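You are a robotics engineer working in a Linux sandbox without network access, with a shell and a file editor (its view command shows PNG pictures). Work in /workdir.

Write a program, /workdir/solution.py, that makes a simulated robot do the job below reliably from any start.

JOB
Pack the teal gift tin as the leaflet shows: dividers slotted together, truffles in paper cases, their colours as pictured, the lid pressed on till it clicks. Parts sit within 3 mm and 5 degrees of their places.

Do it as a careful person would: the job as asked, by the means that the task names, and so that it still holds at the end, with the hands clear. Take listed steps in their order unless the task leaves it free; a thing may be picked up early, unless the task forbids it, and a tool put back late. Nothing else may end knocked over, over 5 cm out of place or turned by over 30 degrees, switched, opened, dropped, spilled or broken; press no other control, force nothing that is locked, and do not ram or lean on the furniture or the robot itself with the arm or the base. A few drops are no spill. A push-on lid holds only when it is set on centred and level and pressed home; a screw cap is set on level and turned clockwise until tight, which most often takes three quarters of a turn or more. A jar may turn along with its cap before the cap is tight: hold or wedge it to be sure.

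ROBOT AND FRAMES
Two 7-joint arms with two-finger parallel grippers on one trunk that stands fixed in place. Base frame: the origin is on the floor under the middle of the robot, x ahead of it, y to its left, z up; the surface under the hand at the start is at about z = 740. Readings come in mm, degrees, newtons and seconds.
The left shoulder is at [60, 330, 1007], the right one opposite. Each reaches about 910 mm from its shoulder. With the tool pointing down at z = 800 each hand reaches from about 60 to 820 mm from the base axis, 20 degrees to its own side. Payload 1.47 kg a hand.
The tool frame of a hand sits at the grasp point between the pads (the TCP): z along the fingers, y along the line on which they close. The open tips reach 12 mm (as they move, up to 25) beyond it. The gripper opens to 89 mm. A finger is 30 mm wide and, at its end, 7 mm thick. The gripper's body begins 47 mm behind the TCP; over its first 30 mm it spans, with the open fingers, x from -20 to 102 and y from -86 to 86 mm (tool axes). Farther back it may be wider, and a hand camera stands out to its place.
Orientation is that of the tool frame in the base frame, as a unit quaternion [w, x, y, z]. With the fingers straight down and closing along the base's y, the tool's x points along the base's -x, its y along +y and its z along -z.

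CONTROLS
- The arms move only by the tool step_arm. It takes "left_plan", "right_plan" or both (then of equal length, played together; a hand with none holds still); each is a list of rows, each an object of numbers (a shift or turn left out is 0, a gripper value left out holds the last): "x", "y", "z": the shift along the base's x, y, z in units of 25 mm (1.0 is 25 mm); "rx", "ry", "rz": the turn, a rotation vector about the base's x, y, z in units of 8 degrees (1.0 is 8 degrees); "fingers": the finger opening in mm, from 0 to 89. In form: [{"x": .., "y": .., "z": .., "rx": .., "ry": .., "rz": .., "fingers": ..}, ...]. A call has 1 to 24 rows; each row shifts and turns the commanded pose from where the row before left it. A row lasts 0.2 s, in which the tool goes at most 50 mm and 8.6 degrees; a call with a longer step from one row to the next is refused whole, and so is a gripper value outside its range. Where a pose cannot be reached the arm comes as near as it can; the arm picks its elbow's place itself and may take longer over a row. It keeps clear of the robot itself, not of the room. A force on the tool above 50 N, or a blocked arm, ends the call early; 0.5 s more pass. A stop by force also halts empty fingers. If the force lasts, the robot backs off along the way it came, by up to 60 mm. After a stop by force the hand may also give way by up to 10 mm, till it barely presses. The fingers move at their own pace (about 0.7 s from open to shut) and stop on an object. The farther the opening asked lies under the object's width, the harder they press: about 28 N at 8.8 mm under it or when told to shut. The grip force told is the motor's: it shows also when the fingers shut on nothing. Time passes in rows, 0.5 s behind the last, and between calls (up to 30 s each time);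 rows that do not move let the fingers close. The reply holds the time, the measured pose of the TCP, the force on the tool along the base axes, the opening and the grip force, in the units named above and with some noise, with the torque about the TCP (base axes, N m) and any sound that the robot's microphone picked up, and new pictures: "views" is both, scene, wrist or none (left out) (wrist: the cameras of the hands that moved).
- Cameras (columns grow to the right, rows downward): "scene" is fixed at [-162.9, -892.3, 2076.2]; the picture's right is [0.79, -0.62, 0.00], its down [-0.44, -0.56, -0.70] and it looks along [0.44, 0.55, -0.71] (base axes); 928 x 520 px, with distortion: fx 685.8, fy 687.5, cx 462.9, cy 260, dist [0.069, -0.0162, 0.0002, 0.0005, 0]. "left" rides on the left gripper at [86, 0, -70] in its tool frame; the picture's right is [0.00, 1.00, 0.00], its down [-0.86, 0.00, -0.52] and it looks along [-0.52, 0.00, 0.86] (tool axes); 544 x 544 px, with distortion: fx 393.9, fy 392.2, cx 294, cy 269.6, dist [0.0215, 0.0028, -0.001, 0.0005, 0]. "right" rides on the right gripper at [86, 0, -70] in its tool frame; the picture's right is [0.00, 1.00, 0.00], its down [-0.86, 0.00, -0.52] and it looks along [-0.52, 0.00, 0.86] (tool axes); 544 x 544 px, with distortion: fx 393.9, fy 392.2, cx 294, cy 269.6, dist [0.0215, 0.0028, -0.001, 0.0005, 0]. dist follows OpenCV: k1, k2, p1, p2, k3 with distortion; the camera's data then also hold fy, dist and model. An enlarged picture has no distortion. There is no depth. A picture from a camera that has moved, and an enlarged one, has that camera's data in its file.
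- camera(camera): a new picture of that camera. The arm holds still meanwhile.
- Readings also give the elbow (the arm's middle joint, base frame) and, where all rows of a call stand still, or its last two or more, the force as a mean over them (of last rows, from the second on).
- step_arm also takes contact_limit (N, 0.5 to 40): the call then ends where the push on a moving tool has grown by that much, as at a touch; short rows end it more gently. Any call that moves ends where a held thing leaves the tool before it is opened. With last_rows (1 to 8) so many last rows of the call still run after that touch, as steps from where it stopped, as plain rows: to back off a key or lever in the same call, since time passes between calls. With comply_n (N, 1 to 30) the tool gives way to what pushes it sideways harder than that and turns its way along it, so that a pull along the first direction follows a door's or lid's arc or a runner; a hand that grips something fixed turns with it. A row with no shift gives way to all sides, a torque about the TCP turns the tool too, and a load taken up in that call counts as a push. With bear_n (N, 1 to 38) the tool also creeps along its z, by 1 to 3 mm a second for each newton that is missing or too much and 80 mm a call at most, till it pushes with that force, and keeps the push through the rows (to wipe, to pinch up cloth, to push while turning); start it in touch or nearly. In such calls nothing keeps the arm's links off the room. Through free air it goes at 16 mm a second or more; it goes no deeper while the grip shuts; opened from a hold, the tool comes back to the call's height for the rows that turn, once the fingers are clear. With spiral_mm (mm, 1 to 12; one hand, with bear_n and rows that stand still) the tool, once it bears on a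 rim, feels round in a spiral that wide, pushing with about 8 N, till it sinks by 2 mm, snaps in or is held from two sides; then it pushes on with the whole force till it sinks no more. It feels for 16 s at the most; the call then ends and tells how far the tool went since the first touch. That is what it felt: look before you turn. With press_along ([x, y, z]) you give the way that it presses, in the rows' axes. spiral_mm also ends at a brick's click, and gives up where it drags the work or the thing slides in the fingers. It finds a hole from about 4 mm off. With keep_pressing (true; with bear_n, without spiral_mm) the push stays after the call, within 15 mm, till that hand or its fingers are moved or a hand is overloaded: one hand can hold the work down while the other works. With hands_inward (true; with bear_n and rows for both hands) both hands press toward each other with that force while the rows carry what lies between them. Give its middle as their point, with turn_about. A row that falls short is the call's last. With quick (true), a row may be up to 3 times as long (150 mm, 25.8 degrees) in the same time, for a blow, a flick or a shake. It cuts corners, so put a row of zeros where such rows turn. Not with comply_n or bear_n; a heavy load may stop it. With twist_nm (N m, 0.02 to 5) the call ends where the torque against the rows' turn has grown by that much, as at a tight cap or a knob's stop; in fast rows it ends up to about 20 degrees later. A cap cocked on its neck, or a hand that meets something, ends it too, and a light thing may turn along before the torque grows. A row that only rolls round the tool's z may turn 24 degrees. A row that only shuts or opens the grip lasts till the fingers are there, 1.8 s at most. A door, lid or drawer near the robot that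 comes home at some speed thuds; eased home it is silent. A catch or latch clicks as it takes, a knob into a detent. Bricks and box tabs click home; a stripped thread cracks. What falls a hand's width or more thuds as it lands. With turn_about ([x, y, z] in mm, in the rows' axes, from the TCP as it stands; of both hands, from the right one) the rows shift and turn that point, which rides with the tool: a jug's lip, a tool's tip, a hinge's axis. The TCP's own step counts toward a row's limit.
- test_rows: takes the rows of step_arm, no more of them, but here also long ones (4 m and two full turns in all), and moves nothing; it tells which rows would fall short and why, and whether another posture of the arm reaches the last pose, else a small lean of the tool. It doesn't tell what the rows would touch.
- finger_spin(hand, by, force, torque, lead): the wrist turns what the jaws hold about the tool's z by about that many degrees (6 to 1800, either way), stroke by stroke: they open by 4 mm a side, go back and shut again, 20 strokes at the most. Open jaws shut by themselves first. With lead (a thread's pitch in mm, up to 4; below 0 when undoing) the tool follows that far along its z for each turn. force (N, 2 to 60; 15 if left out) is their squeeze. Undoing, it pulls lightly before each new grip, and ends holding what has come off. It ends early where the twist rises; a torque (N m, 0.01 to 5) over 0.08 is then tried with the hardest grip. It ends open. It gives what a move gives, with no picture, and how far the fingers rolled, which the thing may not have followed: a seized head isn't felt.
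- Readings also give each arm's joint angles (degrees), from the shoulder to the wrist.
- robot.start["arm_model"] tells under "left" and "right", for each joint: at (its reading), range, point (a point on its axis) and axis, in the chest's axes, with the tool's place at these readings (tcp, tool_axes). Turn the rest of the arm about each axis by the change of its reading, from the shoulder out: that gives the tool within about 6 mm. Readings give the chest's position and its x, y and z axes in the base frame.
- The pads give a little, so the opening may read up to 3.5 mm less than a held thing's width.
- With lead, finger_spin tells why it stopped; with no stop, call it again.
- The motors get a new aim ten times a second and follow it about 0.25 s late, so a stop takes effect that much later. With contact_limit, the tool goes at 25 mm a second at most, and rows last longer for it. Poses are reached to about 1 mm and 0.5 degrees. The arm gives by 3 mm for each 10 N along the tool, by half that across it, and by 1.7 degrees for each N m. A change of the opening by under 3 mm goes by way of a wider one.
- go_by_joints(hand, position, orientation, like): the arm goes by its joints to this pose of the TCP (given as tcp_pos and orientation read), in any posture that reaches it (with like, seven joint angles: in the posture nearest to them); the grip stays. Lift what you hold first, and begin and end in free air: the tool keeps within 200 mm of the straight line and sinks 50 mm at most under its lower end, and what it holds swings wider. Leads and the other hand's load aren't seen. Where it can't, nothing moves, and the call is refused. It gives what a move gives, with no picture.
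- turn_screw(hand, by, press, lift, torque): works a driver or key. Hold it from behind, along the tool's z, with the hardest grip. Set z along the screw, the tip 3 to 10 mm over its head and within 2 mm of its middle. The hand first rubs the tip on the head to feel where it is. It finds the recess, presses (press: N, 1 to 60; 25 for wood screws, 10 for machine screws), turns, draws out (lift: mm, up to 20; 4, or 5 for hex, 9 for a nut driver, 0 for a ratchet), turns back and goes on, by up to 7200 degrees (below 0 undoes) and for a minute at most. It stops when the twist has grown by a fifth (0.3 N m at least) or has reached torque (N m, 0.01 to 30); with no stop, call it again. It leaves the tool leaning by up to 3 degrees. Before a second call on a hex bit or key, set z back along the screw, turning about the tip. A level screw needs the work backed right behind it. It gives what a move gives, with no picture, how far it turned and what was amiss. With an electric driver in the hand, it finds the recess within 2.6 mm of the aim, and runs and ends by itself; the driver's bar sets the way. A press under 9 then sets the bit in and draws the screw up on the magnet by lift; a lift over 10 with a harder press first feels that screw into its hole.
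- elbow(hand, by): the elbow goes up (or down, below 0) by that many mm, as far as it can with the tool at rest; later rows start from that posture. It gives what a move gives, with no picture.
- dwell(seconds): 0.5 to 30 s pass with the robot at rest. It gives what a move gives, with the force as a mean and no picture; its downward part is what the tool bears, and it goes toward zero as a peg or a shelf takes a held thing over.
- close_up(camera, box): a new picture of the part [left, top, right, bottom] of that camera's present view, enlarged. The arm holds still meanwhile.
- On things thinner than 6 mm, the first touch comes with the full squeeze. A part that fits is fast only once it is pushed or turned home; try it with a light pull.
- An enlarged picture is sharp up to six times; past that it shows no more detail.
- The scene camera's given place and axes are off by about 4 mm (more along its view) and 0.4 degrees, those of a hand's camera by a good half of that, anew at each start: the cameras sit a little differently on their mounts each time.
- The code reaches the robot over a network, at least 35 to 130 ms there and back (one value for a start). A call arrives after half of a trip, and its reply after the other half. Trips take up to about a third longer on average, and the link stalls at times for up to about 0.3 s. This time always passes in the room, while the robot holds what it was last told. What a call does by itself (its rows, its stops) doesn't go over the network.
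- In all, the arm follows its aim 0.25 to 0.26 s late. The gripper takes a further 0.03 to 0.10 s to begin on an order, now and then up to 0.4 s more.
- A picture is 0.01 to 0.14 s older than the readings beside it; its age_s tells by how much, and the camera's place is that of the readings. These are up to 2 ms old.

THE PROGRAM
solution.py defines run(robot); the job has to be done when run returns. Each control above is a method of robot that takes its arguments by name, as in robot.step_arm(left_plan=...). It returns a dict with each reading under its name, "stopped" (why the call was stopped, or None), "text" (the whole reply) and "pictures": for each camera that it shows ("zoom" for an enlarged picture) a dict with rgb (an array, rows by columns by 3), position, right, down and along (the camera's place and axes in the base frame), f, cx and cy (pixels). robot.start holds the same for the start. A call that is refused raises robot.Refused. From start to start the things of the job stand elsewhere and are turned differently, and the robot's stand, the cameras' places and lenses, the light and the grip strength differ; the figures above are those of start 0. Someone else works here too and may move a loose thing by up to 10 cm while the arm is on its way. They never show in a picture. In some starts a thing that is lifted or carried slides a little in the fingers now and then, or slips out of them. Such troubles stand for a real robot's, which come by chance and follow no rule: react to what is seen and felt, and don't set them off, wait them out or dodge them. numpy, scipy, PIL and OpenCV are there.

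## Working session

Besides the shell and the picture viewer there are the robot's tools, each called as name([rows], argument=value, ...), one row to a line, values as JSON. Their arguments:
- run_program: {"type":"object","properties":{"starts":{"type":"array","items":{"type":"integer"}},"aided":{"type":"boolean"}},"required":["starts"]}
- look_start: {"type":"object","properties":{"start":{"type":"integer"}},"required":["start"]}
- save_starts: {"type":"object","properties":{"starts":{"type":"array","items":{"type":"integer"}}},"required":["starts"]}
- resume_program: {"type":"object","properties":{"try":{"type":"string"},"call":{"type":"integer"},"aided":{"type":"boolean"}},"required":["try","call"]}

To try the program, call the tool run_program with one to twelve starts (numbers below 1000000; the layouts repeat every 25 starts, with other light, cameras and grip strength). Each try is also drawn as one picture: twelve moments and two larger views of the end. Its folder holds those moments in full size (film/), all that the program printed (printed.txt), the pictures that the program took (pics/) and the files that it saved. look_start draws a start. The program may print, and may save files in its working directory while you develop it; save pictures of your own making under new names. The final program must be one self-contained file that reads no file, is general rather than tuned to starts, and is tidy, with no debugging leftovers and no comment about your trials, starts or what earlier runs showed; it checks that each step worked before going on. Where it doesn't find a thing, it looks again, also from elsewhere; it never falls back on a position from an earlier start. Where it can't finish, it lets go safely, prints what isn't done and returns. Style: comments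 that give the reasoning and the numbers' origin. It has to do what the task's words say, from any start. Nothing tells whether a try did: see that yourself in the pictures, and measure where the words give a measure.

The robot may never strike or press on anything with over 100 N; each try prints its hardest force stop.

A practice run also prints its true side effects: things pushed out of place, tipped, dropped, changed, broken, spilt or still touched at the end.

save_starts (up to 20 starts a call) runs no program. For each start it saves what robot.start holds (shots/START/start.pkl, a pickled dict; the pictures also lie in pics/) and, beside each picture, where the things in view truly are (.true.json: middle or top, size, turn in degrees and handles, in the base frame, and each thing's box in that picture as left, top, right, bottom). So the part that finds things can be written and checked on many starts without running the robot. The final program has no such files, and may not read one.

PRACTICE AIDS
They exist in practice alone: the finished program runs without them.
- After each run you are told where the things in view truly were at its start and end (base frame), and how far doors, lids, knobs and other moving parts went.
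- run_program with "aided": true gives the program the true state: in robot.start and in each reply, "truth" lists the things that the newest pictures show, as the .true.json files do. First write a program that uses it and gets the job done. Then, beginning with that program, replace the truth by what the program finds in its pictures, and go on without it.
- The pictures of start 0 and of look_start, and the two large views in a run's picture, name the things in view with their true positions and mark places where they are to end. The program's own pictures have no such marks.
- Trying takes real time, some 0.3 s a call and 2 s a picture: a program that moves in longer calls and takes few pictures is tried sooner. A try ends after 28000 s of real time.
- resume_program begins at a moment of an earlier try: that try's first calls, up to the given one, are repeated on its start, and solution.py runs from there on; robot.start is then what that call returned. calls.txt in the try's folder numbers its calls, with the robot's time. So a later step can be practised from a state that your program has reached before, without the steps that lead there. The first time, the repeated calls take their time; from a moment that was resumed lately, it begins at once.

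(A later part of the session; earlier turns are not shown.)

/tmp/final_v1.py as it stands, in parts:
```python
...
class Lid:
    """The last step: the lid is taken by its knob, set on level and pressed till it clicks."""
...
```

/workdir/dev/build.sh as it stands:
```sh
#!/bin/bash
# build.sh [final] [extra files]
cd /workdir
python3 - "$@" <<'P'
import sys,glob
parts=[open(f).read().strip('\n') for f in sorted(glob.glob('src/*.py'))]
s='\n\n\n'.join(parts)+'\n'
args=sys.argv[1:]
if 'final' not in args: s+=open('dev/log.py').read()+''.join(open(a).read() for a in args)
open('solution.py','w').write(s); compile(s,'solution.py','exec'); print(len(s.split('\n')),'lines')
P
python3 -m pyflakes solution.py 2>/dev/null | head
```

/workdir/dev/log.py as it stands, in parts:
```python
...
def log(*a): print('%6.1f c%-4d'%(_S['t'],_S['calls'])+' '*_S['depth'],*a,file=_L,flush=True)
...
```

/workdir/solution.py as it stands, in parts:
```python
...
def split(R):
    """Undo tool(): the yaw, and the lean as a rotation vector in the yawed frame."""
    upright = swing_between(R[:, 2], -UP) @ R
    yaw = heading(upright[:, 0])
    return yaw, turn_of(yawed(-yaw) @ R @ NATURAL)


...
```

run_program(starts=[100,101,102,103,104,105,106,107,108,109,110,111])

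```text
start 100: the program ran to its end; ended at 969 s after 464 calls; force stops 0; side effects: none; picture: runs/046_start100/film.png
truly, at the start (base frame, mm): gift tin middle [588.0, -62.0, 776.0], turned -179.0 degrees; long divider middle [795.0, 175.0, 771.0], turned -90.0 degrees; short divider middle [723.0, 175.0, 771.0], turned -90.0 degrees; short divider middle [759.0, 175.0, 771.0], turned -90.0 degrees; paper case middle [465.0, 100.0, 756.0], turned 130.0 degrees; dark truffle middle [714.0, -217.0, 774.0], turned -90.0 degrees; paper case middle [591.0, 116.0, 763.0], turned -127.0 degrees; coconut truffle middle [654.0, -217.0, 774.0], turned -40.0 degrees; paper case middle [519.0, 191.0, 763.0], turned 168.0 degrees; pistachio truffle middle [714.0, -333.0, 774.0], turned 10.0 degrees; paper case middle [860.0, 264.0, 757.0], turned -88.0 degrees; pistachio truffle middle [654.0, -275.0, 774.0], turned 60.0 degrees; paper case middle [517.0, 271.0, 763.0], turned 146.0 degrees; coconut truffle middle [654.0, -333.0, 774.0], turned 110.0 degrees; paper case middle [650.0, 337.0, 763.0], turned 91.0 degrees; dark truffle middle [714.0, -275.0, 774.0], turned 160.0 degrees
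truly, at the end (base frame, mm): gift tin middle [573.0, -62.0, 776.0], turned 180.0 degrees; long divider middle [836.0, 174.0, 755.0], turned -93.0 degrees; short divider middle [688.0, 242.0, 771.0], turned -93.0 degrees; short divider middle [724.0, 240.0, 771.0], turned -93.0 degrees; paper case middle [465.0, 100.0, 756.0], turned 130.0 degrees; dark truffle middle [714.0, -217.0, 774.0], turned -90.0 degrees; paper case middle [591.0, 116.0, 763.0], turned -127.0 degrees; coconut truffle middle [654.0, -217.0, 774.0], turned -40.0 degrees; paper case middle [519.0, 191.0, 763.0], turned 168.0 degrees; pistachio truffle middle [714.0, -333.0, 774.0], turned 10.0 degrees; paper case middle [873.0, 265.0, 757.0], turned -88.0 degrees; pistachio truffle middle [654.0, -275.0, 774.0], turned 60.0 degrees; paper case middle [517.0, 271.0, 763.0], turned 146.0 degrees; coconut truffle middle [654.0, -333.0, 774.0], turned 110.0 degrees; paper case middle [650.0, 337.0, 763.0], turned 91.0 degrees; dark truffle middle [714.0, -275.0, 774.0], turned 160.0 degrees
the long divider: the fingers are empty
the long divider: the card is out of reach
the long divider: the fingers missed the fallen card
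the long divider: the fingers missed the fallen card
the long divider: the fingers missed the fallen card
the long divider: the fingers missed the fallen card
the long divider: the fingers missed the fallen card
the long divider: the fingers missed the fallen card
the long divider: the fingers missed the fallen card
the long divider: the fingers missed the fallen card
Stopped: the long divider did not work out. Not done: the long divider, the first short divider, the second short divider, paper case 1, paper case 2, paper case 3, paper case 4, paper case 5, paper case 6, truffle 1 (pistachio), truffle 2 (coconut), truffle 3 (dark), truffle 4 (dark), truffle 5 (coconut), truffle 6 (pistachio), the lid

start 101: the program ran to its end; ended at 1006 s after 611 calls; force stops 0; side effects: none; picture: runs/046_start101/film.png
truly, at the start (base frame, mm): gift tin middle [590.0, -65.0, 776.0], turned 20.0 degrees; long divider middle [836.0, 161.0, 771.0], turned -89.0 degrees; short divider middle [764.0, 160.0, 771.0], turned -89.0 degrees; short divider middle [800.0, 160.0, 771.0], turned -89.0 degrees; paper case middle [613.0, 236.0, 763.0], turned -110.0 degrees; dark truffle middle [761.0, -233.0, 774.0], turned -89.0 degrees; paper case middle [629.0, 78.0, 763.0], turned 4.0 degrees; coconut truffle middle [701.0, -233.0, 774.0], turned -39.0 degrees; paper case middle [727.0, 306.0, 763.0], turned 166.0 degrees; pistachio truffle middle [762.0, -349.0, 774.0], turned 11.0 degrees; paper case middle [612.0, 314.0, 763.0], turned 62.0 degrees; pistachio truffle middle [702.0, -291.0, 774.0], turned 61.0 degrees; paper case middle [546.0, 157.0, 763.0], turned 139.0 degrees; coconut truffle middle [702.0, -349.0, 774.0], turned 111.0 degrees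; paper case middle [534.0, 68.0, 763.0], turned -43.0 degrees; dark truffle middle [762.0, -291.0, 774.0], turned 161.0 degrees
truly, at the end (base frame, mm): gift tin middle [616.0, -41.0, 776.0], turned 60.0 degrees; long divider middle [616.0, -41.0, 773.0], turned -120.0 degrees; short divider middle [603.0, -63.0, 773.0], turned -30.0 degrees; short divider middle [629.0, -18.0, 773.0], turned -30.0 degrees; paper case middle [619.0, 18.0, 769.0], turned -110.0 degrees; dark truffle middle [612.0, -98.0, 777.0], turned -130.0 degrees; paper case middle [664.0, -9.0, 769.0], turned 6.0 degrees; coconut truffle middle [593.0, -27.0, 777.0], turned -76.0 degrees; paper case middle [613.0, -98.0, 769.0], turned 166.0 degrees; pistachio truffle middle [567.0, -73.0, 777.0], turned -19.0 degrees; paper case middle [568.0, -72.0, 769.0], turned 63.0 degrees; pistachio truffle middle [664.0, -9.0, 777.0], turned 29.0 degrees; paper case middle [638.0, -54.0, 769.0], turned 138.0 degrees; coconut truffle middle [637.0, -54.0, 777.0], turned 73.0 degrees; paper case middle [593.0, -28.0, 769.0], turned -42.0 degrees; dark truffle middle [619.0, 18.0, 777.0], turned 127.0 degrees
The tin is packed.

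start 102: the program ran to its end; ended at 1043 s after 618 calls; force stops 0; side effects: none; picture: runs/046_start102/film.png
truly, at the start (base frame, mm): gift tin middle [503.0, 33.0, 775.0], turned 89.0 degrees; long divider middle [795.0, 325.0, 771.0], turned -90.0 degrees; short divider middle [723.0, 325.0, 771.0], turned -90.0 degrees; short divider middle [759.0, 325.0, 771.0], turned -90.0 degrees; paper case middle [630.0, 459.0, 763.0], turned 75.0 degrees; dark truffle middle [714.0, -67.0, 774.0], turned -90.0 degrees; paper case middle [542.0, 286.0, 763.0], turned 56.0 degrees; coconut truffle middle [654.0, -67.0, 774.0], turned -40.0 degrees; paper case middle [565.0, 185.0, 763.0], turned -84.0 degrees; pistachio truffle middle [714.0, -183.0, 774.0], turned 10.0 degrees; paper case middle [681.0, 236.0, 763.0], turned 81.0 degrees; pistachio truffle middle [654.0, -125.0, 774.0], turned 60.0 degrees; paper case middle [701.0, 431.0, 763.0], turned -46.0 degrees; coconut truffle middle [654.0, -183.0, 774.0], turned 110.0 degrees; paper case middle [501.0, 185.0, 763.0], turned 42.0 degrees; dark truffle middle [714.0, -125.0, 774.0], turned 160.0 degrees
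truly, at the end (base frame, mm): gift tin middle [573.0, 58.0, 776.0], turned 50.0 degrees; long divider middle [573.0, 58.0, 773.0], turned 50.0 degrees; short divider middle [557.0, 38.0, 773.0], turned -40.0 degrees; short divider middle [590.0, 78.0, 773.0], turned -40.0 degrees; paper case middle [520.0, 34.0, 769.0], turned -13.0 degrees; dark truffle middle [560.0, 2.0, 777.0], turned -149.0 degrees; paper case middle [593.0, 42.0, 769.0], turned 59.0 degrees; coconut truffle middle [554.0, 75.0, 777.0], turned -106.0 degrees; paper case middle [553.0, 76.0, 769.0], turned -80.0 degrees; pistachio truffle middle [519.0, 34.0, 777.0], turned -38.0 degrees; paper case middle [560.0, 2.0, 769.0], turned 79.0 degrees; pistachio truffle middle [626.0, 82.0, 777.0], turned -2.0 degrees; paper case middle [587.0, 115.0, 769.0], turned -142.0 degrees; coconut truffle middle [592.0, 41.0, 777.0], turned 58.0 degrees; paper case middle [626.0, 82.0, 769.0], turned 38.0 degrees; dark truffle middle [587.0, 114.0, 777.0], turned 108.0 degrees
the first short divider: the fingers are empty
The tin is packed.

start 103: the program ran to its end; ended at 1295 s after 735 calls; force stops 0; side effects: none; picture: runs/046_start103/film.png
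truly, at the start (base frame, mm): gift tin middle [481.0, -78.0, 776.0], turned -83.0 degrees; long divider middle [745.0, 275.0, 771.0], turned -90.0 degrees; short divider middle [673.0, 275.0, 771.0], turned -90.0 degrees; short divider middle [709.0, 275.0, 771.0], turned -90.0 degrees; paper case middle [538.0, 143.0, 763.0], turned 72.0 degrees; dark truffle middle [664.0, -117.0, 774.0], turned -90.0 degrees; paper case middle [814.0, 326.0, 749.0], turned 90.0 degrees; coconut truffle middle [604.0, -117.0, 774.0], turned -40.0 degrees; paper case middle [581.0, 340.0, 763.0], turned 145.0 degrees; pistachio truffle middle [664.0, -233.0, 774.0], turned 10.0 degrees; paper case middle [679.0, 410.0, 763.0], turned 89.0 degrees; pistachio truffle middle [604.0, -175.0, 774.0], turned 60.0 degrees; paper case middle [563.0, 427.0, 763.0], turned -179.0 degrees; coconut truffle middle [604.0, -233.0, 774.0], turned 110.0 degrees; paper case middle [456.0, 401.0, 763.0], turned -150.0 degrees; dark truffle middle [664.0, -175.0, 774.0], turned 160.0 degrees
truly, at the end (base frame, mm): gift tin middle [529.0, -16.0, 776.0], turned -163.0 degrees; long divider middle [530.0, -17.0, 773.0], turned -163.0 degrees; short divider middle [505.0, -24.0, 773.0], turned -74.0 degrees; short divider middle [554.0, -10.0, 773.0], turned -73.0 degrees; paper case middle [487.0, -57.0, 769.0], turned -13.0 degrees; dark truffle middle [571.0, 24.0, 777.0], turned 1.0 degrees; paper case middle [586.0, -26.0, 769.0], turned 125.0 degrees; coconut truffle middle [536.0, -41.0, 777.0], turned 44.0 degrees; paper case middle [537.0, -42.0, 769.0], turned 52.0 degrees; pistachio truffle middle [585.0, -26.0, 777.0], turned 105.0 degrees; paper case middle [521.0, 8.0, 769.0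], turned -2.0 degrees; pistachio truffle middle [471.0, -6.0, 777.0], turned 148.0 degrees; paper case middle [472.0, -6.0, 769.0], turned 93.0 degrees; coconut truffle middle [521.0, 8.0, 777.0], turned -151.0 degrees; paper case middle [572.0, 24.0, 769.0], turned 119.0 degrees; dark truffle middle [487.0, -58.0, 777.0], turned -111.0 degrees
paper case 2: the fingers are empty
The tin is packed.

start 104: the program ran to its end; ended at 1105 s after 682 calls; force stops 0; side effects: none; picture: runs/046_start104/film.png
truly, at the start (base frame, mm): gift tin middle [503.0, 9.0, 776.0], turned -65.0 degrees; long divider middle [745.0, 225.0, 771.0], turned -90.0 degrees; short divider middle [673.0, 225.0, 771.0], turned -90.0 degrees; short divider middle [709.0, 225.0, 771.0], turned -90.0 degrees; paper case middle [568.0, 152.0, 763.0], turned 164.0 degrees; dark truffle middle [664.0, -167.0, 774.0], turned -90.0 degrees; paper case middle [601.0, 254.0, 763.0], turned -159.0 degrees; coconut truffle middle [604.0, -167.0, 774.0], turned -40.0 degrees; paper case middle [529.0, 326.0, 763.0], turned -27.0 degrees; pistachio truffle middle [664.0, -283.0, 774.0], turned 10.0 degrees; paper case middle [684.0, 358.0, 763.0], turned 89.0 degrees; pistachio truffle middle [604.0, -225.0, 774.0], turned 60.0 degrees; paper case middle [616.0, 387.0, 763.0], turned 125.0 degrees; coconut truffle middle [604.0, -283.0, 774.0], turned 110.0 degrees; paper case middle [455.0, 239.0, 763.0], turned -39.0 degrees; dark truffle middle [664.0, -225.0, 774.0], turned 160.0 degrees
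truly, at the end (base frame, mm): gift tin middle [502.0, 8.0, 776.0], turned -65.0 degrees; long divider middle [502.0, 8.0, 773.0], turned -65.0 degrees; short divider middle [491.0, 32.0, 773.0], turned 25.0 degrees; short divider middle [513.0, -15.0, 773.0], turned 25.0 degrees; paper case middle [504.0, 67.0, 769.0], turned 79.0 degrees; dark truffle middle [456.0, 44.0, 777.0], turned -83.0 degrees; paper case middle [548.0, -28.0, 769.0], turned 113.0 degrees; coconut truffle middle [526.0, 19.0, 777.0], turned -32.0 degrees; paper case middle [525.0, 20.0, 769.0], turned -118.0 degrees; pistachio truffle middle [500.0, -51.0, 777.0], turned 27.0 degrees; paper case middle [478.0, -3.0, 769.0], turned 1.0 degrees; pistachio truffle middle [503.0, 66.0, 777.0], turned 73.0 degrees; paper case middle [456.0, 44.0, 769.0], turned 38.0 degrees; coconut truffle middle [479.0, -4.0, 777.0], turned 133.0 degrees; paper case middle [500.0, -50.0, 769.0], turned -130.0 degrees; dark truffle middle [548.0, -29.0, 777.0], turned 171.0 degrees
The tin is packed.

start 105: the program ran to its end; ended at 1208 s after 726 calls; force stops 0; side effects: none; picture: runs/046_start105/film.png
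truly, at the start (base frame, mm): gift tin middle [485.0, 139.0, 775.0], turned -1.0 degrees; long divider middle [795.0, 325.0, 771.0], turned -90.0 degrees; short divider middle [723.0, 325.0, 771.0], turned -90.0 degrees; short divider middle [759.0, 325.0, 771.0], turned -90.0 degrees; paper case middle [493.0, 354.0, 763.0], turned 77.0 degrees; dark truffle middle [714.0, -67.0, 774.0], turned -90.0 degrees; paper case middle [648.0, 164.0, 763.0], turned 150.0 degrees; coconut truffle middle [654.0, -67.0, 774.0], turned -40.0 degrees; paper case middle [664.0, 487.0, 763.0], turned -164.0 degrees; pistachio truffle middle [714.0, -183.0, 774.0], turned 10.0 degrees; paper case middle [873.0, 364.0, 749.0], turned -98.0 degrees; pistachio truffle middle [654.0, -125.0, 774.0], turned 60.0 degrees; paper case middle [611.0, 235.0, 763.0], turned 9.0 degrees; coconut truffle middle [654.0, -183.0, 774.0], turned 110.0 degrees; paper case middle [516.0, 266.0, 763.0], turned 47.0 degrees; dark truffle middle [714.0, -125.0, 774.0], turned 160.0 degrees
truly, at the end (base frame, mm): gift tin middle [565.0, 84.0, 776.0], turned -2.0 degrees; long divider middle [566.0, 83.0, 773.0], turned -2.0 degrees; short divider middle [591.0, 82.0, 773.0], turned -91.0 degrees; short divider middle [539.0, 85.0, 773.0], turned -92.0 degrees; paper case middle [564.0, 57.0, 769.0], turned 75.0 degrees; dark truffle middle [512.0, 60.0, 777.0], turned -19.0 degrees; paper case middle [511.0, 60.0, 769.0], turned 152.0 degrees; coconut truffle middle [565.0, 111.0, 777.0], turned 22.0 degrees; paper case middle [514.0, 110.0, 769.0], turned -163.0 degrees; pistachio truffle middle [615.0, 56.0, 777.0], turned 91.0 degrees; paper case middle [616.0, 55.0, 769.0], turned -106.0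 degrees; pistachio truffle middle [514.0, 112.0, 777.0], turned 123.0 degrees; paper case middle [618.0, 108.0, 769.0], turned 7.0 degrees; coconut truffle middle [564.0, 58.0, 777.0], turned -175.0 degrees; paper case middle [566.0, 110.0, 769.0], turned 47.0 degrees; dark truffle middle [618.0, 107.0, 777.0], turned -116.0 degrees
The tin is packed.

start 106: the program ran to its end; ended at 1218 s after 732 calls; force stops 0; side effects: none; picture: runs/046_start106/film.png
truly, at the start (base frame, mm): gift tin middle [509.0, 5.0, 775.0], turned -31.0 degrees; long divider middle [795.0, 175.0, 771.0], turned -90.0 degrees; short divider middle [723.0, 175.0, 771.0], turned -90.0 degrees; short divider middle [759.0, 175.0, 771.0], turned -90.0 degrees; paper case middle [575.0, 164.0, 763.0], turned 72.0 degrees; dark truffle middle [714.0, -217.0, 774.0], turned -90.0 degrees; paper case middle [691.0, 326.0, 763.0], turned 32.0 degrees; coconut truffle middle [654.0, -217.0, 774.0], turned -40.0 degrees; paper case middle [518.0, 261.0, 763.0], turned 89.0 degrees; pistachio truffle middle [714.0, -333.0, 774.0], turned 10.0 degrees; paper case middle [519.0, -167.0, 763.0], turned 147.0 degrees; pistachio truffle middle [654.0, -275.0, 774.0], turned 60.0 degrees; paper case middle [655.0, -9.0, 763.0], turned 97.0 degrees; coconut truffle middle [654.0, -333.0, 774.0], turned 110.0 degrees; paper case middle [756.0, 264.0, 763.0], turned 7.0 degrees; dark truffle middle [714.0, -275.0, 774.0], turned 160.0 degrees
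truly, at the end (base frame, mm): gift tin middle [559.0, 8.0, 776.0], turned -71.0 degrees; long divider middle [559.0, 7.0, 773.0], turned -71.0 degrees; short divider middle [551.0, 33.0, 773.0], turned 19.0 degrees; short divider middle [568.0, -17.0, 773.0], turned 20.0 degrees; paper case middle [518.0, 49.0, 769.0], turned -24.0 degrees; dark truffle middle [518.0, 49.0, 777.0], turned -84.0 degrees; paper case middle [601.0, -33.0, 769.0], turned -61.0 degrees; coconut truffle middle [584.0, 15.0, 777.0], turned -31.0 degrees; paper case middle [584.0, 16.0, 769.0], turned 2.0 degrees; pistachio truffle middle [550.0, -51.0, 777.0], turned 17.0 degrees; paper case middle [551.0, -50.0, 769.0], turned 144.0 degrees; pistachio truffle middle [567.0, 65.0, 777.0], turned 73.0 degrees; paper case middle [534.0, -1.0, 769.0], turned 102.0 degrees; coconut truffle middle [534.0, -1.0, 777.0], turned 127.0 degrees; paper case middle [567.0, 66.0, 769.0], turned -81.0 degrees; dark truffle middle [601.0, -33.0, 777.0], turned 173.0 degrees
truffle 6 (pistachio): the fingers are empty
The tin is packed.

start 107: the program ran to its end; ended at 1145 s after 679 calls; force stops 0; side effects: none; picture: runs/046_start107/film.png
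truly, at the start (base frame, mm): gift tin middle [531.0, 186.0, 776.0], turned -2.0 degrees; long divider middle [745.0, 375.0, 771.0], turned -90.0 degrees; short divider middle [673.0, 375.0, 771.0], turned -90.0 degrees; short divider middle [709.0, 375.0, 771.0], turned -90.0 degrees; paper case middle [482.0, 453.0, 763.0], turned 63.0 degrees; dark truffle middle [664.0, -17.0, 774.0], turned -90.0 degrees; paper case middle [418.0, 351.0, 757.0], turned -82.0 degrees; coconut truffle middle [604.0, -17.0, 774.0], turned -40.0 degrees; paper case middle [567.0, 458.0, 763.0], turned -166.0 degrees; pistachio truffle middle [664.0, -133.0, 774.0], turned 10.0 degrees; paper case middle [505.0, 531.0, 763.0], turned 172.0 degrees; pistachio truffle middle [604.0, -75.0, 774.0], turned 60.0 degrees; paper case middle [807.0, 415.0, 756.0], turned -75.0 degrees; coconut truffle middle [604.0, -133.0, 774.0], turned 110.0 degrees; paper case middle [641.0, 487.0, 763.0], turned 112.0 degrees; dark truffle middle [664.0, -75.0, 774.0], turned 160.0 degrees
truly, at the end (base frame, mm): gift tin middle [524.0, 113.0, 776.0], turned -3.0 degrees; long divider middle [524.0, 113.0, 773.0], turned -3.0 degrees; short divider middle [550.0, 112.0, 773.0], turned -93.0 degrees; short divider middle [498.0, 115.0, 773.0], turned -93.0 degrees; paper case middle [524.0, 140.0, 769.0], turned 68.0 degrees; dark truffle middle [471.0, 90.0, 777.0], turned -28.0 degrees; paper case middle [522.0, 87.0, 769.0], turned -47.0 degrees; coconut truffle middle [525.0, 140.0, 777.0], turned 12.0 degrees; paper case middle [577.0, 137.0, 769.0], turned -168.0 degrees; pistachio truffle middle [473.0, 142.0, 777.0], turned 82.0 degrees; paper case middle [472.0, 142.0, 769.0], turned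 174.0 degrees; pistachio truffle middle [575.0, 86.0, 777.0], turned 127.0 degrees; paper case middle [470.0, 90.0, 769.0], turned -67.0 degrees; coconut truffle middle [523.0, 87.0, 777.0], turned -163.0 degrees; paper case middle [575.0, 85.0, 769.0], turned 111.0 degrees; dark truffle middle [577.0, 138.0, 777.0], turned -132.0 degrees
paper case 1: the fingers are empty
The tin is packed.

start 108: the program ran to its end; ended at 1248 s after 784 calls; force stops 0; side effects: none; picture: runs/046_start108/film.png
truly, at the start (base frame, mm): gift tin middle [589.0, 10.0, 776.0], turned -90.0 degrees; long divider middle [795.0, 225.0, 771.0], turned -90.0 degrees; short divider middle [723.0, 225.0, 771.0], turned -90.0 degrees; short divider middle [759.0, 225.0, 771.0], turned -90.0 degrees; paper case middle [527.0, 261.0, 763.0], turned -64.0 degrees; dark truffle middle [714.0, -167.0, 774.0], turned -90.0 degrees; paper case middle [862.0, 308.0, 756.0], turned 42.0 degrees; coconut truffle middle [654.0, -167.0, 774.0], turned -40.0 degrees; paper case middle [493.0, 136.0, 763.0], turned 92.0 degrees; pistachio truffle middle [714.0, -283.0, 774.0], turned 10.0 degrees; paper case middle [602.0, 376.0, 763.0], turned 77.0 degrees; pistachio truffle middle [654.0, -225.0, 774.0], turned 60.0 degrees; paper case middle [606.0, 241.0, 763.0], turned 103.0 degrees; paper case middle [497.0, 342.0, 763.0], turned -84.0 degrees; dark truffle middle [714.0, -225.0, 774.0], turned 160.0 degrees; clear lid middle [749.0, 10.0, 771.0], turned -90.0 degrees
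truly, at the end (base frame, mm): gift tin middle [590.0, 10.0, 776.0], turned -90.0 degrees; long divider middle [590.0, 10.0, 773.0], turned -90.0 degrees; short divider middle [590.0, 36.0, 773.0], turned 1.0 degrees; short divider middle [590.0, -16.0, 773.0], turned 0.0 degrees; paper case middle [618.0, -42.0, 769.0], turned -66.0 degrees; dark truffle middle [564.0, 62.0, 777.0], turned -110.0 degrees; paper case middle [565.0, -43.0, 769.0], turned -13.0 degrees; coconut truffle middle [564.0, 9.0, 777.0], turned -55.0 degrees; paper case middle [564.0, 63.0, 769.0], turned 92.0 degrees; pistachio truffle middle [616.0, 62.0, 777.0], turned -35.0 degrees; paper case middle [616.0, 63.0, 769.0], turned 74.0 degrees; pistachio truffle middle [564.0, -42.0, 777.0], turned 50.0 degrees; paper case middle [617.0, 11.0, 769.0], turned 106.0 degrees; coconut truffle middle [617.0, 9.0, 777.0], turned 109.0 degrees; paper case middle [563.0, 10.0, 769.0], turned -79.0 degrees; dark truffle middle [617.0, -43.0, 777.0], turned 149.0 degrees
The tin is packed.

start 109: the program ran to its end; ended at 1066 s after 671 calls; force stops 0; side effects: none; picture: runs/046_start109/film.png
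truly, at the start (base frame, mm): gift tin middle [539.0, 10.0, 776.0], turned -90.0 degrees; long divider middle [745.0, 225.0, 771.0], turned -90.0 degrees; short divider middle [673.0, 225.0, 771.0], turned -90.0 degrees; short divider middle [709.0, 225.0, 771.0], turned -90.0 degrees; paper case middle [552.0, 133.0, 763.0], turned -169.0 degrees; dark truffle middle [664.0, -167.0, 774.0], turned -90.0 degrees; paper case middle [440.0, 94.0, 763.0], turned -71.0 degrees; coconut truffle middle [604.0, -167.0, 774.0], turned -40.0 degrees; paper case middle [533.0, 252.0, 763.0], turned -62.0 degrees; pistachio truffle middle [664.0, -283.0, 774.0], turned 10.0 degrees; paper case middle [454.0, 319.0, 763.0], turned -116.0 degrees; pistachio truffle middle [604.0, -225.0, 774.0], turned 60.0 degrees; paper case middle [453.0, 190.0, 763.0], turned -32.0 degrees; coconut truffle middle [604.0, -283.0, 774.0], turned 110.0 degrees; paper case middle [637.0, 360.0, 763.0], turned -4.0 degrees; dark truffle middle [664.0, -225.0, 774.0], turned 160.0 degrees
truly, at the end (base frame, mm): gift tin middle [539.0, 10.0, 776.0], turned -90.0 degrees; long divider middle [539.0, 9.0, 773.0], turned -90.0 degrees; short divider middle [539.0, 35.0, 773.0], turned -1.0 degrees; short divider middle [539.0, -17.0, 773.0], turned 0.0 degrees; paper case middle [514.0, -42.0, 769.0], turned -170.0 degrees; dark truffle middle [566.0, -43.0, 777.0], turned -107.0 degrees; paper case middle [513.0, 10.0, 769.0], turned -72.0 degrees; coconut truffle middle [566.0, 10.0, 777.0], turned -57.0 degrees; paper case middle [566.0, 9.0, 769.0], turned -68.0 degrees; pistachio truffle middle [513.0, -43.0, 777.0], turned 3.0 degrees; paper case middle [514.0, 62.0, 769.0], turned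 -115.0 degrees; pistachio truffle middle [565.0, 63.0, 777.0], turned 48.0 degrees; paper case middle [566.0, -41.0, 769.0], turned -33.0 degrees; coconut truffle middle [513.0, 8.0, 777.0], turned 108.0 degrees; paper case middle [565.0, 62.0, 769.0], turned -1.0 degrees; dark truffle middle [513.0, 62.0, 777.0], turned 148.0 degrees
The tin is packed.

start 110: the program ran to its end; ended at 1267 s after 786 calls; force stops 0; side effects: none; picture: runs/046_start110/film.png
truly, at the start (base frame, mm): gift tin middle [506.0, 31.0, 776.0], turned 25.0 degrees; long divider middle [745.0, 225.0, 771.0], turned -90.0 degrees; short divider middle [673.0, 225.0, 771.0], turned -90.0 degrees; short divider middle [709.0, 225.0, 771.0], turned -90.0 degrees; paper case middle [436.0, 167.0, 763.0], turned -160.0 degrees; dark truffle middle [664.0, -167.0, 774.0], turned -90.0 degrees; paper case middle [534.0, 264.0, 763.0], turned 6.0 degrees; coconut truffle middle [604.0, -167.0, 774.0], turned -40.0 degrees; paper case middle [596.0, 377.0, 763.0], turned 53.0 degrees; pistachio truffle middle [664.0, -283.0, 774.0], turned 10.0 degrees; paper case middle [459.0, 328.0, 763.0], turned 142.0 degrees; pistachio truffle middle [604.0, -225.0, 774.0], turned 60.0 degrees; paper case middle [605.0, 182.0, 763.0], turned -94.0 degrees; coconut truffle middle [604.0, -283.0, 774.0], turned 110.0 degrees; paper case middle [675.0, 364.0, 763.0], turned 72.0 degrees; dark truffle middle [664.0, -225.0, 774.0], turned 160.0 degrees
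truly, at the end (base frame, mm): gift tin middle [532.0, 27.0, 776.0], turned 26.0 degrees; long divider middle [533.0, 27.0, 773.0], turned 26.0 degrees; short divider middle [509.0, 16.0, 773.0], turned -65.0 degrees; short divider middle [556.0, 38.0, 773.0], turned -65.0 degrees; paper case middle [544.0, 3.0, 769.0], turned -164.0 degrees; dark truffle middle [569.0, 72.0, 777.0], turned 8.0 degrees; paper case middle [475.0, 28.0, 769.0], turned -86.0 degrees; coconut truffle middle [521.0, 50.0, 777.0], turned 58.0 degrees; paper case middle [497.0, -20.0, 769.0], turned -35.0 degrees; pistachio truffle middle [474.0, 29.0, 777.0], turned 118.0 degrees; paper case middle [591.0, 27.0, 769.0], turned 57.0 degrees; pistachio truffle middle [591.0, 26.0, 777.0], turned 163.0 degrees; paper case middle [521.0, 51.0, 769.0], turned 178.0 degrees; coconut truffle middle [545.0, 3.0, 777.0], turned -137.0 degrees; paper case middle [568.0, 72.0, 769.0], turned -23.0 degrees; dark truffle middle [497.0, -20.0, 777.0], turned -97.0 degrees
paper case 6: the fingers are empty
The tin is packed.

start 111: the program ran to its end; ended at 1027 s after 650 calls; force stops 0; side effects: none; picture: runs/046_start111/film.png
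truly, at the start (base frame, mm): gift tin middle [589.0, 60.0, 776.0], turned -90.0 degrees; long divider middle [795.0, 275.0, 771.0], turned -90.0 degrees; short divider middle [723.0, 275.0, 771.0], turned -90.0 degrees; short divider middle [759.0, 275.0, 771.0], turned -90.0 degrees; paper case middle [507.0, 242.0, 763.0], turned 125.0 degrees; dark truffle middle [714.0, -117.0, 774.0], turned -90.0 degrees; paper case middle [667.0, 214.0, 763.0], turned 147.0 degrees; coconut truffle middle [654.0, -117.0, 774.0], turned -40.0 degrees; paper case middle [742.0, 403.0, 763.0], turned -83.0 degrees; pistachio truffle middle [714.0, -233.0, 774.0], turned 10.0 degrees; paper case middle [512.0, 390.0, 763.0], turned -82.0 degrees; pistachio truffle middle [654.0, -175.0, 774.0], turned 60.0 degrees; paper case middle [618.0, 344.0, 763.0], turned -164.0 degrees; coconut truffle middle [654.0, -233.0, 774.0], turned 110.0 degrees; paper case middle [492.0, 75.0, 763.0], turned -117.0 degrees; dark truffle middle [714.0, -175.0, 774.0], turned 160.0 degrees
truly, at the end (base frame, mm): gift tin middle [588.0, 60.0, 776.0], turned -90.0 degrees; long divider middle [588.0, 59.0, 773.0], turned -90.0 degrees; short divider middle [588.0, 85.0, 773.0], turned 0.0 degrees; short divider middle [588.0, 34.0, 773.0], turned 1.0 degrees; paper case middle [561.0, 112.0, 769.0], turned 121.0 degrees; dark truffle middle [561.0, 113.0, 777.0], turned -108.0 degrees; paper case middle [614.0, 113.0, 769.0], turned 145.0 degrees; coconut truffle middle [614.0, 61.0, 777.0], turned -71.0 degrees; paper case middle [613.0, 9.0, 769.0], turned -82.0 degrees; pistachio truffle middle [614.0, 113.0, 777.0], turned 0.0 degrees; paper case middle [561.0, 60.0, 769.0], turned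 -75.0 degrees; pistachio truffle middle [562.0, 8.0, 777.0], turned 42.0 degrees; paper case middle [615.0, 60.0, 769.0], turned -169.0 degrees; coconut truffle middle [561.0, 60.0, 777.0], turned 105.0 degrees; paper case middle [562.0, 8.0, 769.0], turned -115.0 degrees; dark truffle middle [614.0, 9.0, 777.0], turned 162.0 degrees
The tin is packed.
```

```bash
cd /workdir; cat > dev/check.py <<'P'
# lines: start tinx tiny yaw | lx ly lyaw sx sy syaw sx sy syaw | 12 x,y pairs (case, truffle alternating as in the reply; truffles da co pi pi co da)
import sys,numpy as np
for l in sys.stdin:
    if not l.strip(): continue
    a=[list(map(float,p.split())) for p in l.split('|')]
    n,x,y,yaw=a[0]; D=np.array(a[1]).reshape(3,3); P=np.array(a[2]).reshape(12,2)
    def loc(p,yaw):
        c,s=np.cos(np.radians(yaw)),np.sin(np.radians(yaw)); return (p-[x,y])@np.array([[c,-s],[s,c]])
    Q=loc(P,yaw); cell=np.c_[np.round(Q[:,0]/52.2)*52.2,np.sign(Q[:,1])*26.2]; off=np.linalg.norm(Q-cell,axis=1)
    d=loc(D[:,:2],yaw); doff=np.linalg.norm(d-np.c_[np.round(d[:,0]/26)*26,[0,0,0]],axis=1); sk=(D[:,2]-yaw+45)%90-45
    kinds=['da','co','pi','pi','co','da']; want=lambda c:'co' if abs(c[0])<1 else 'da' if c[0]*c[1]>0 else 'pi'
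    ok=all(want(c)==k for c,k in zip(cell[1::2],kinds)) and len({tuple(c+0.) for c in cell[::2]})==6==len({tuple(c+0.) for c in cell[1::2]})
    print(int(n),'dividers %.1f mm %.0f deg; cases %.1f; truffles %.1f; pattern %s'%(doff.max(),abs(sk).max(),off[::2].max(),off[1::2].max(),ok))
P
python3 dev/check.py <<'E'
101 616 -41 60|616 -41 -120 603 -63 -30 629 -18 -30|619 18 612 -98 664 -9 593 -27 613 -98 567 -73 568 -72 664 -9 638 -54 637 -54 593 -28 619 18
102 573 58 50|573 58 50 557 38 -40 590 78 -40|520 34 560 2 593 42 554 75 553 76 519 34 560 2 626 82 587 115 592 41 626 82 587 114
103 529 -16 -163|530 -17 -163 505 -24 -74 554 -10 -73|487 -57 571 24 586 -26 536 -41 537 -42 585 -26 521 8 471 -6 472 -6 521 8 572 24 487 -58
104 502 8 -65|502 8 -65 491 32 25 513 -15 25|504 67 456 44 548 -28 526 19 525 20 500 -51 478 -3 503 66 456 44 479 -4 500 -50 548 -29
105 565 84 -2|566 83 -2 591 82 -91 539 85 -92|564 57 512 60 511 60 565 111 514 110 615 56 616 55 514 112 618 108 564 58 566 110 618 107
106 559 8 -71|559 7 -71 551 33 19 568 -17 20|518 49 518 49 601 -33 584 15 584 16 550 -51 551 -50 567 65 534 -1 534 -1 567 66 601 -33
107 524 113 -3|524 113 -3 550 112 -93 498 115 -93|524 140 471 90 522 87 525 140 577 137 473 142 472 142 575 86 470 90 523 87 575 85 577 138
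108 590 10 -90|590 10 -90 590 36 1 590 -16 0|618 -42 564 62 565 -43 564 9 564 63 616 62 616 63 564 -42 617 11 617 9 563 10 617 -43
109 539 10 -90|539 9 -90 539 35 -1 539 -17 0|514 -42 566 -43 513 10 566 10 566 9 513 -43 514 62 565 63 566 -41 513 8 565 62 513 62
110 532 27 26|533 27 26 509 16 -65 556 38 -65|544 3 569 72 475 28 521 50 497 -20 474 29 591 27 591 26 521 51 545 3 568 72 497 -20
111 588 60 -90|588 59 -90 588 85 0 588 34 1|561 112 561 113 614 113 614 61 613 9 614 113 561 60 562 8 615 60 561 60 562 8 614 9
E
ls runs/046_start100 runs/046_start100/film; ls runs/046_start100/pics | wc -l; ls runs/046_start100/pics | head -30 | tr '\n' ' '; cmp solution.py /tmp/final_v1.py && echo same
```

```text
101 dividers 0.5 mm 0 deg; cases 1.4; truffles 1.7; pattern True
102 dividers 0.7 mm 0 deg; cases 1.2; truffles 1.1; pattern True
103 dividers 1.6 mm 1 deg; cases 1.1; truffles 1.7; pattern True
104 dividers 0.6 mm 0 deg; cases 1.2; truffles 1.2; pattern True
105 dividers 1.4 mm 1 deg; cases 2.0; truffles 1.4; pattern True
106 dividers 1.0 mm 1 deg; cases 0.8; truffles 1.7; pattern True
107 dividers 0.6 mm 0 deg; cases 1.6; truffles 1.9; pattern True
108 dividers 0.0 mm 1 deg; cases 1.8; truffles 1.3; pattern True
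109 dividers 1.0 mm 1 deg; cases 1.4; truffles 2.0; pattern True
110 dividers 1.0 mm 1 deg; cases 1.5; truffles 2.1; pattern True
111 dividers 1.0 mm 1 deg; cases 1.7; truffles 1.2; pattern True
runs/046_start100:
calls.txt
film
film.png
pics
printed.txt
solution.py

runs/046_start100/film:
00_0s.png
01_28s.png
02_90s.png
03_115s.png
04_170s.png
05_219s.png
06_308s.png
07_384s.png
08_536s.png
09_689s.png
10_913s.png
11_969s.png
162
000_left.json 000_left.png 000_right.json 000_right.png 000_scene.json 000_scene.png 006_zoom.json 006_zoom.png 009_zoom.json 009_zoom.png 015_zoom.json 015_zoom.png 017_zoom.json 017_zoom.png 019_zoom.json 019_zoom.png 025_zoom.json 025_zoom.png 028_zoom.json 028_zoom.png 030_zoom.json 030_zoom.png 036_zoom.json 036_zoom.png 038_zoom.json 038_zoom.png 040_zoom.json 040_zoom.png 047_zoom.json 047_zoom.png same
```

View /workdir/runs/046_start100/film.png

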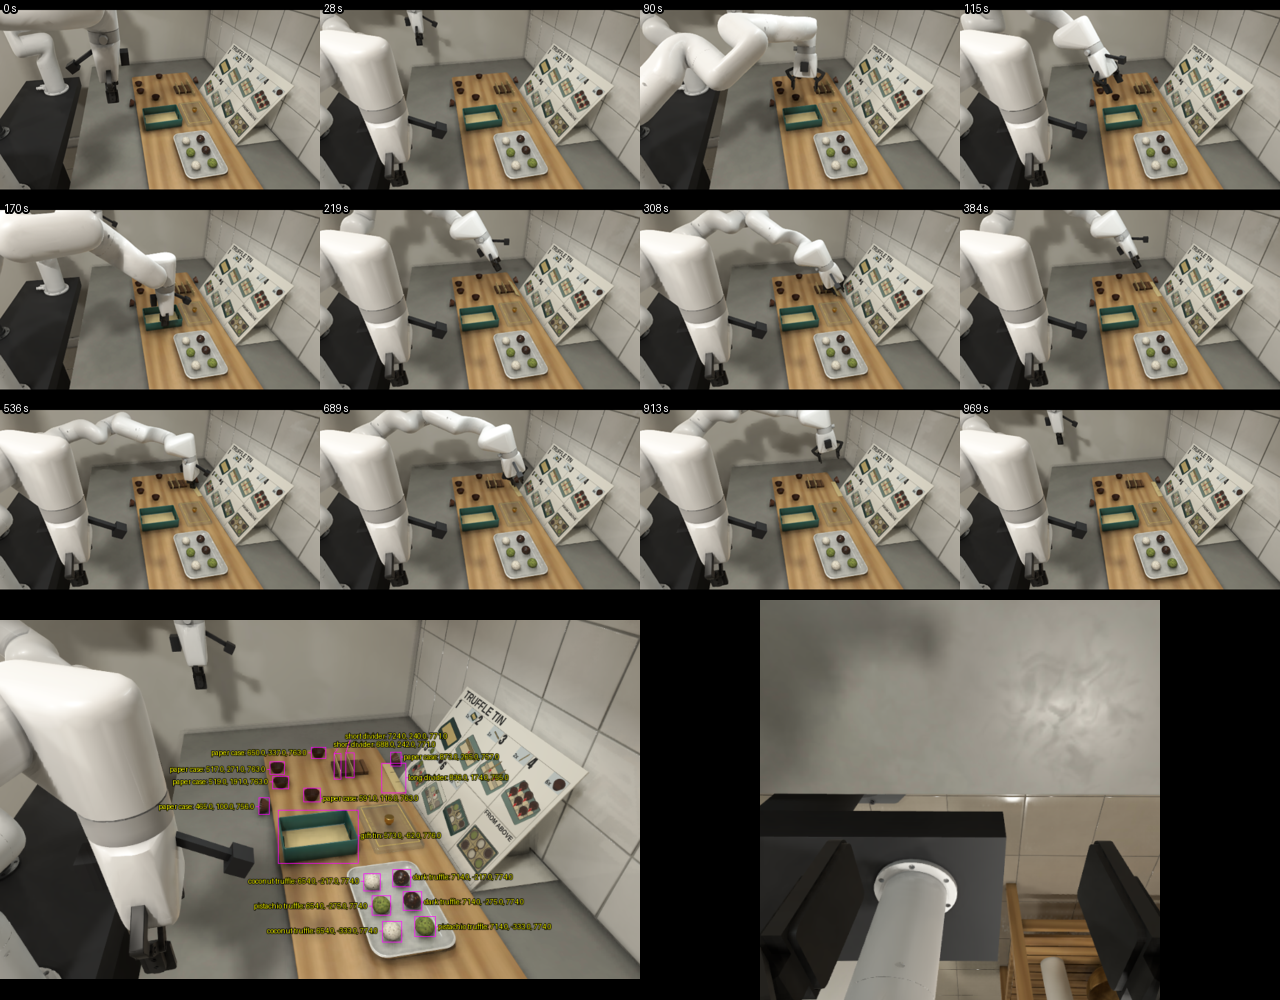

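```bash
cd /workdir; rm -f v/a.png v/b.png; python3 - <<'P'
import glob,cv2,numpy as np
def sheet(fs,nc,size,name,tag):
    ims=[]
    for f in fs:
        im=cv2.resize(cv2.imread(f),(size,size),interpolation=cv2.INTER_AREA); cv2.putText(im,tag(f),(4,16),0,.55,(0,255,255),1); ims.append(im)
    while len(ims)%nc: ims.append(ims[0]*0)
    cv2.imwrite('v/'+name,np.vstack([np.hstack(ims[i:i+nc]) for i in range(0,len(ims),nc)]))
sheet([sorted(glob.glob(f'runs/046_start{n}/pics/*_zoom.png'))[-1] for n in range(101,112)],4,300,'a.png',lambda f:f.split('/')[1])
fs=sorted(glob.glob('runs/046_start100/pics/*_zoom.png')); print(len(fs),[f.split('/')[-1][:3] for f in fs])
sheet(fs[24:54],6,230,'b.png',lambda f:f.split('/')[-1][:3])
P
```

```text
78 ['006', '009', '015', '017', '019', '025', '028', '030', '036', '038', '040', '047', '049', '052', '054', '057', '059', '063', '070', '073', '075', '078', '080', '084', '086', '092', '094', '100', '102', '107', '123', '128', '144', '147', '151', '153', '161', '163', '165', '167', '214', '217', '219', '221', '223', '225', '232', '236', '241', '243', '245', '249', '251', '253', '289', '291', '293', '295', '324', '326', '328', '330', '358', '360', '362', '364', '395', '397', '399', '401', '433', '435', '437', '439', '479', '481', '483', '485']
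```

View /workdir/v/a.png

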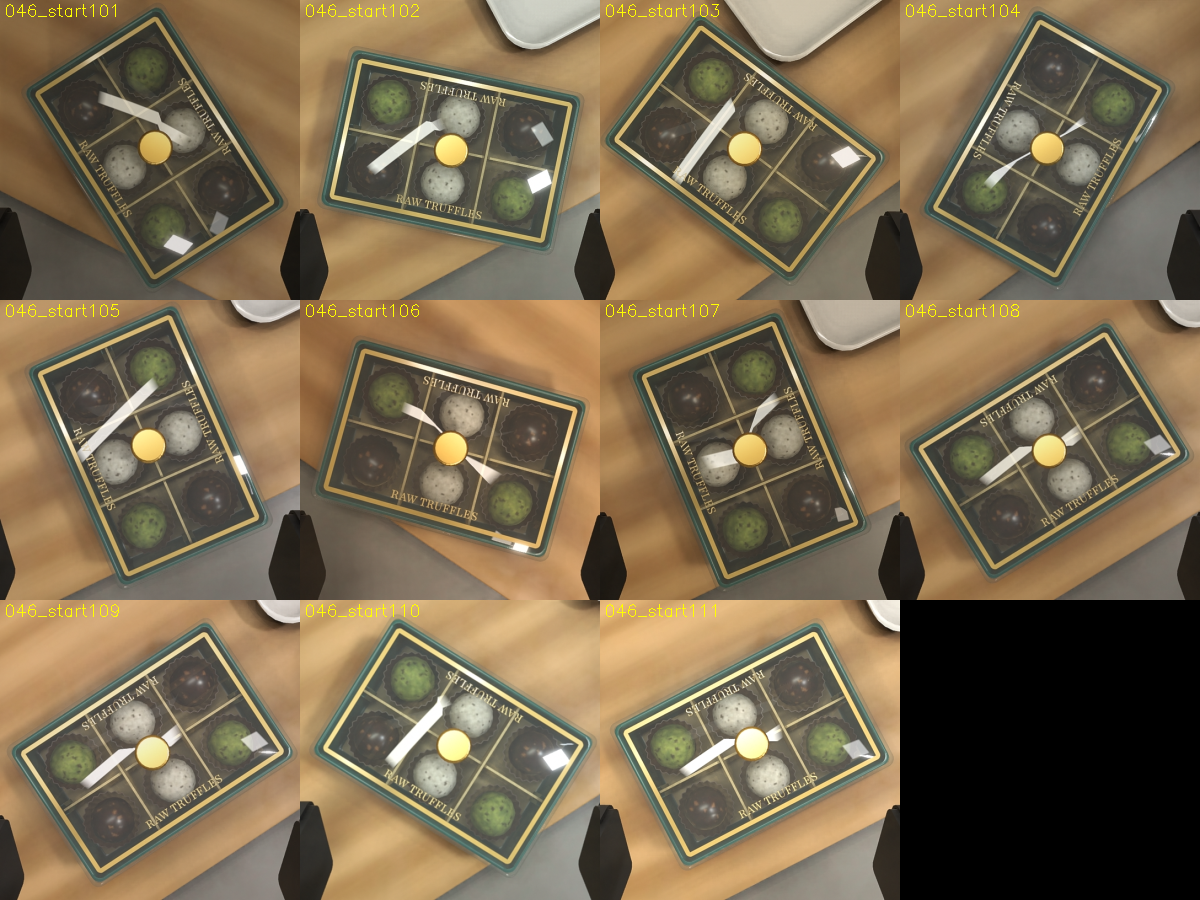

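View /workdir/v/b.png

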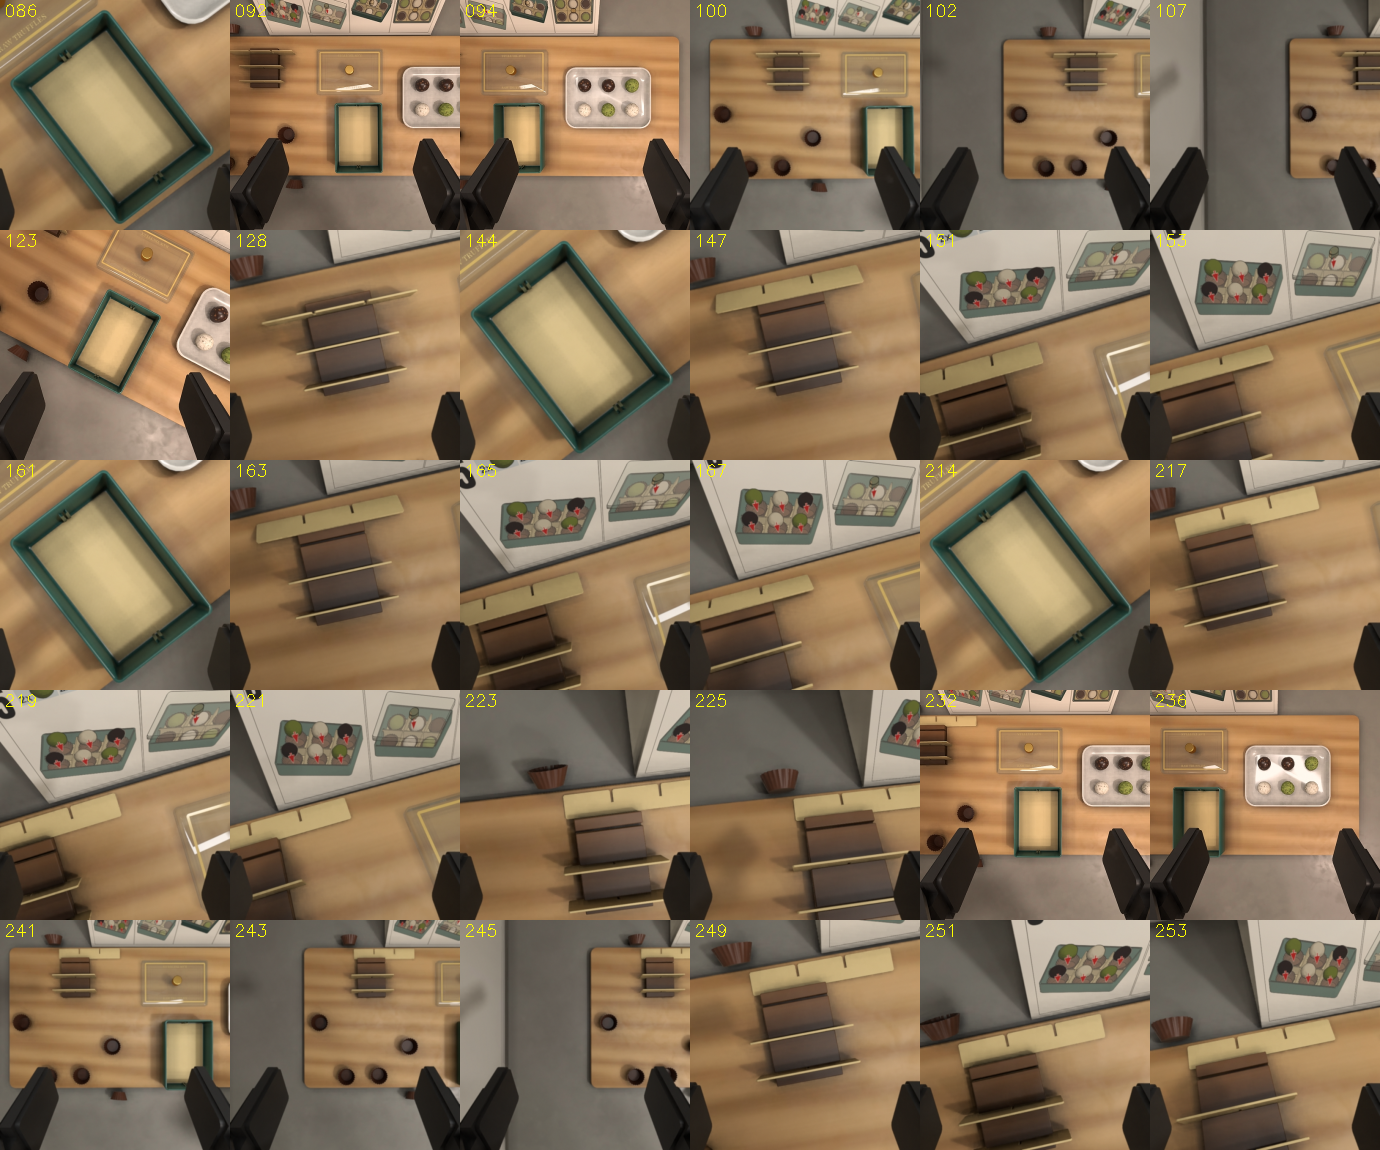

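```bash
cd /workdir; mkdir -p keep; cp /tmp/final_v1.py keep/final_v1.py; cp -r src keep/src_v1; cat > /tmp/x1.py <<'P'

_plan=plan
def plan(table):
    s=_plan(table); return s[:1]+s[-1:]
Lid.done=lambda s,v: True
def holder_truth():
    return [(t['name'][:6],t['centre'],t['yaw'],t['tilt']) for t in _S['truth'] if 'holder' in t['name'] or 'long' in t['name']]
_ff=fit_fallen
def fit_fallen(*a):
    r=_ff(*a); log('##',holder_truth()); return r
P
dev/build.sh /tmp/x1.py; cat dev/x_drop.py dev/x_drop2.py
```

```text
1980 lines

def _run(robot):
    table=Table(robot); steps=plan(table)
    rng=np.random.default_rng(int(abs(robot.start['left_tcp_pos'][0])*10)+1)
    table.find_tin(); table.chart(); table.station(table.left); table.calibrate(table.right); table.calibrate(table.left)
    lift0=Hand.lift; dropped=set()
    def lift(h,release):
        import inspect
        step=inspect.currentframe().f_back.f_locals.get('self')
        if step.name in dropped or release!=10: return lift0(h,release)
        dropped.add(step.name); u=rng.random()
        h.shift(10*UP,step=5); h.rise()
        if u<.4: h.shift([-14,0,0]); st='aside'
        else:
            f=rng.random()*.55; d=(table.tin.p-h.aim.p)*[1,1,0]; n=max(1,int(f*np.linalg.norm(d)/40)); d=unit(d)*1.6
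            rows=[dict(x=d[0],y=d[1]) for _ in range(n+1)]; rows[max(n-2,0)]['fingers']=7.; h.play(rows); h.aim=h.pose; st='travel %d'%n
        h.grip(7); log('DROP',st); h.check(False)
    Hand.lift=lift
    class No:
        name='end'
        def covers(s,v): return False
        def done(s,v): return True
    steps=steps[:3]+[No()]
    try: pack(table,steps,steps[:]); print('ok')
    except Trouble as t: print('stopped',t)
    for hand in table.hands: hand.put_back(); hand.park()

# forced drops of cases, truffles and the lid in the real flow
_lift0=Hand.lift; _dropped=set(); _rng=[None]
def _lift(h,release):
    import inspect
    step=inspect.currentframe().f_back.f_locals.get('self')
    if _rng[0] is None: _rng[0]=np.random.default_rng(int(abs(h.robot.start['left_tcp_pos'][0])*10)+5)
    rng=_rng[0]; kind=type(step).__name__
    if step.name in _dropped or release==54 or kind=='Divider': return _lift0(h,release)
    _dropped.add(step.name)
    if rng.random()>{'Case':.4,'Truffle':.5,'Lid':1}[kind]: return _lift0(h,release)
    u=rng.random(); h.shift(10*UP,step=5); o=float({'Case':0,'Truffle':40,'Lid':34}[kind])
    if u<.35: z=rng.uniform(0,50); h.shift(z*UP,step=20); st='rise %.0f'%z
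    else:
        h.rise(); f=rng.random()*.8; d=(step.table.tin.p-h.aim.p)*[1,1,0]; n=max(1,int(f*(np.linalg.norm(d)-(60 if kind=='Truffle' else 0))/40)); d=unit(d)*1.6
        rows=[dict(x=d[0],y=d[1]) for _ in range(n+1)]; rows[max(n-2,0)]['fingers']=o; h.play(rows); h.aim=h.pose; st='travel %d'%n
    h.grip(o); log('DROP',step.name,st); print('DROP',st,end=' '); h.check(False)
Hand.lift=_lift
```

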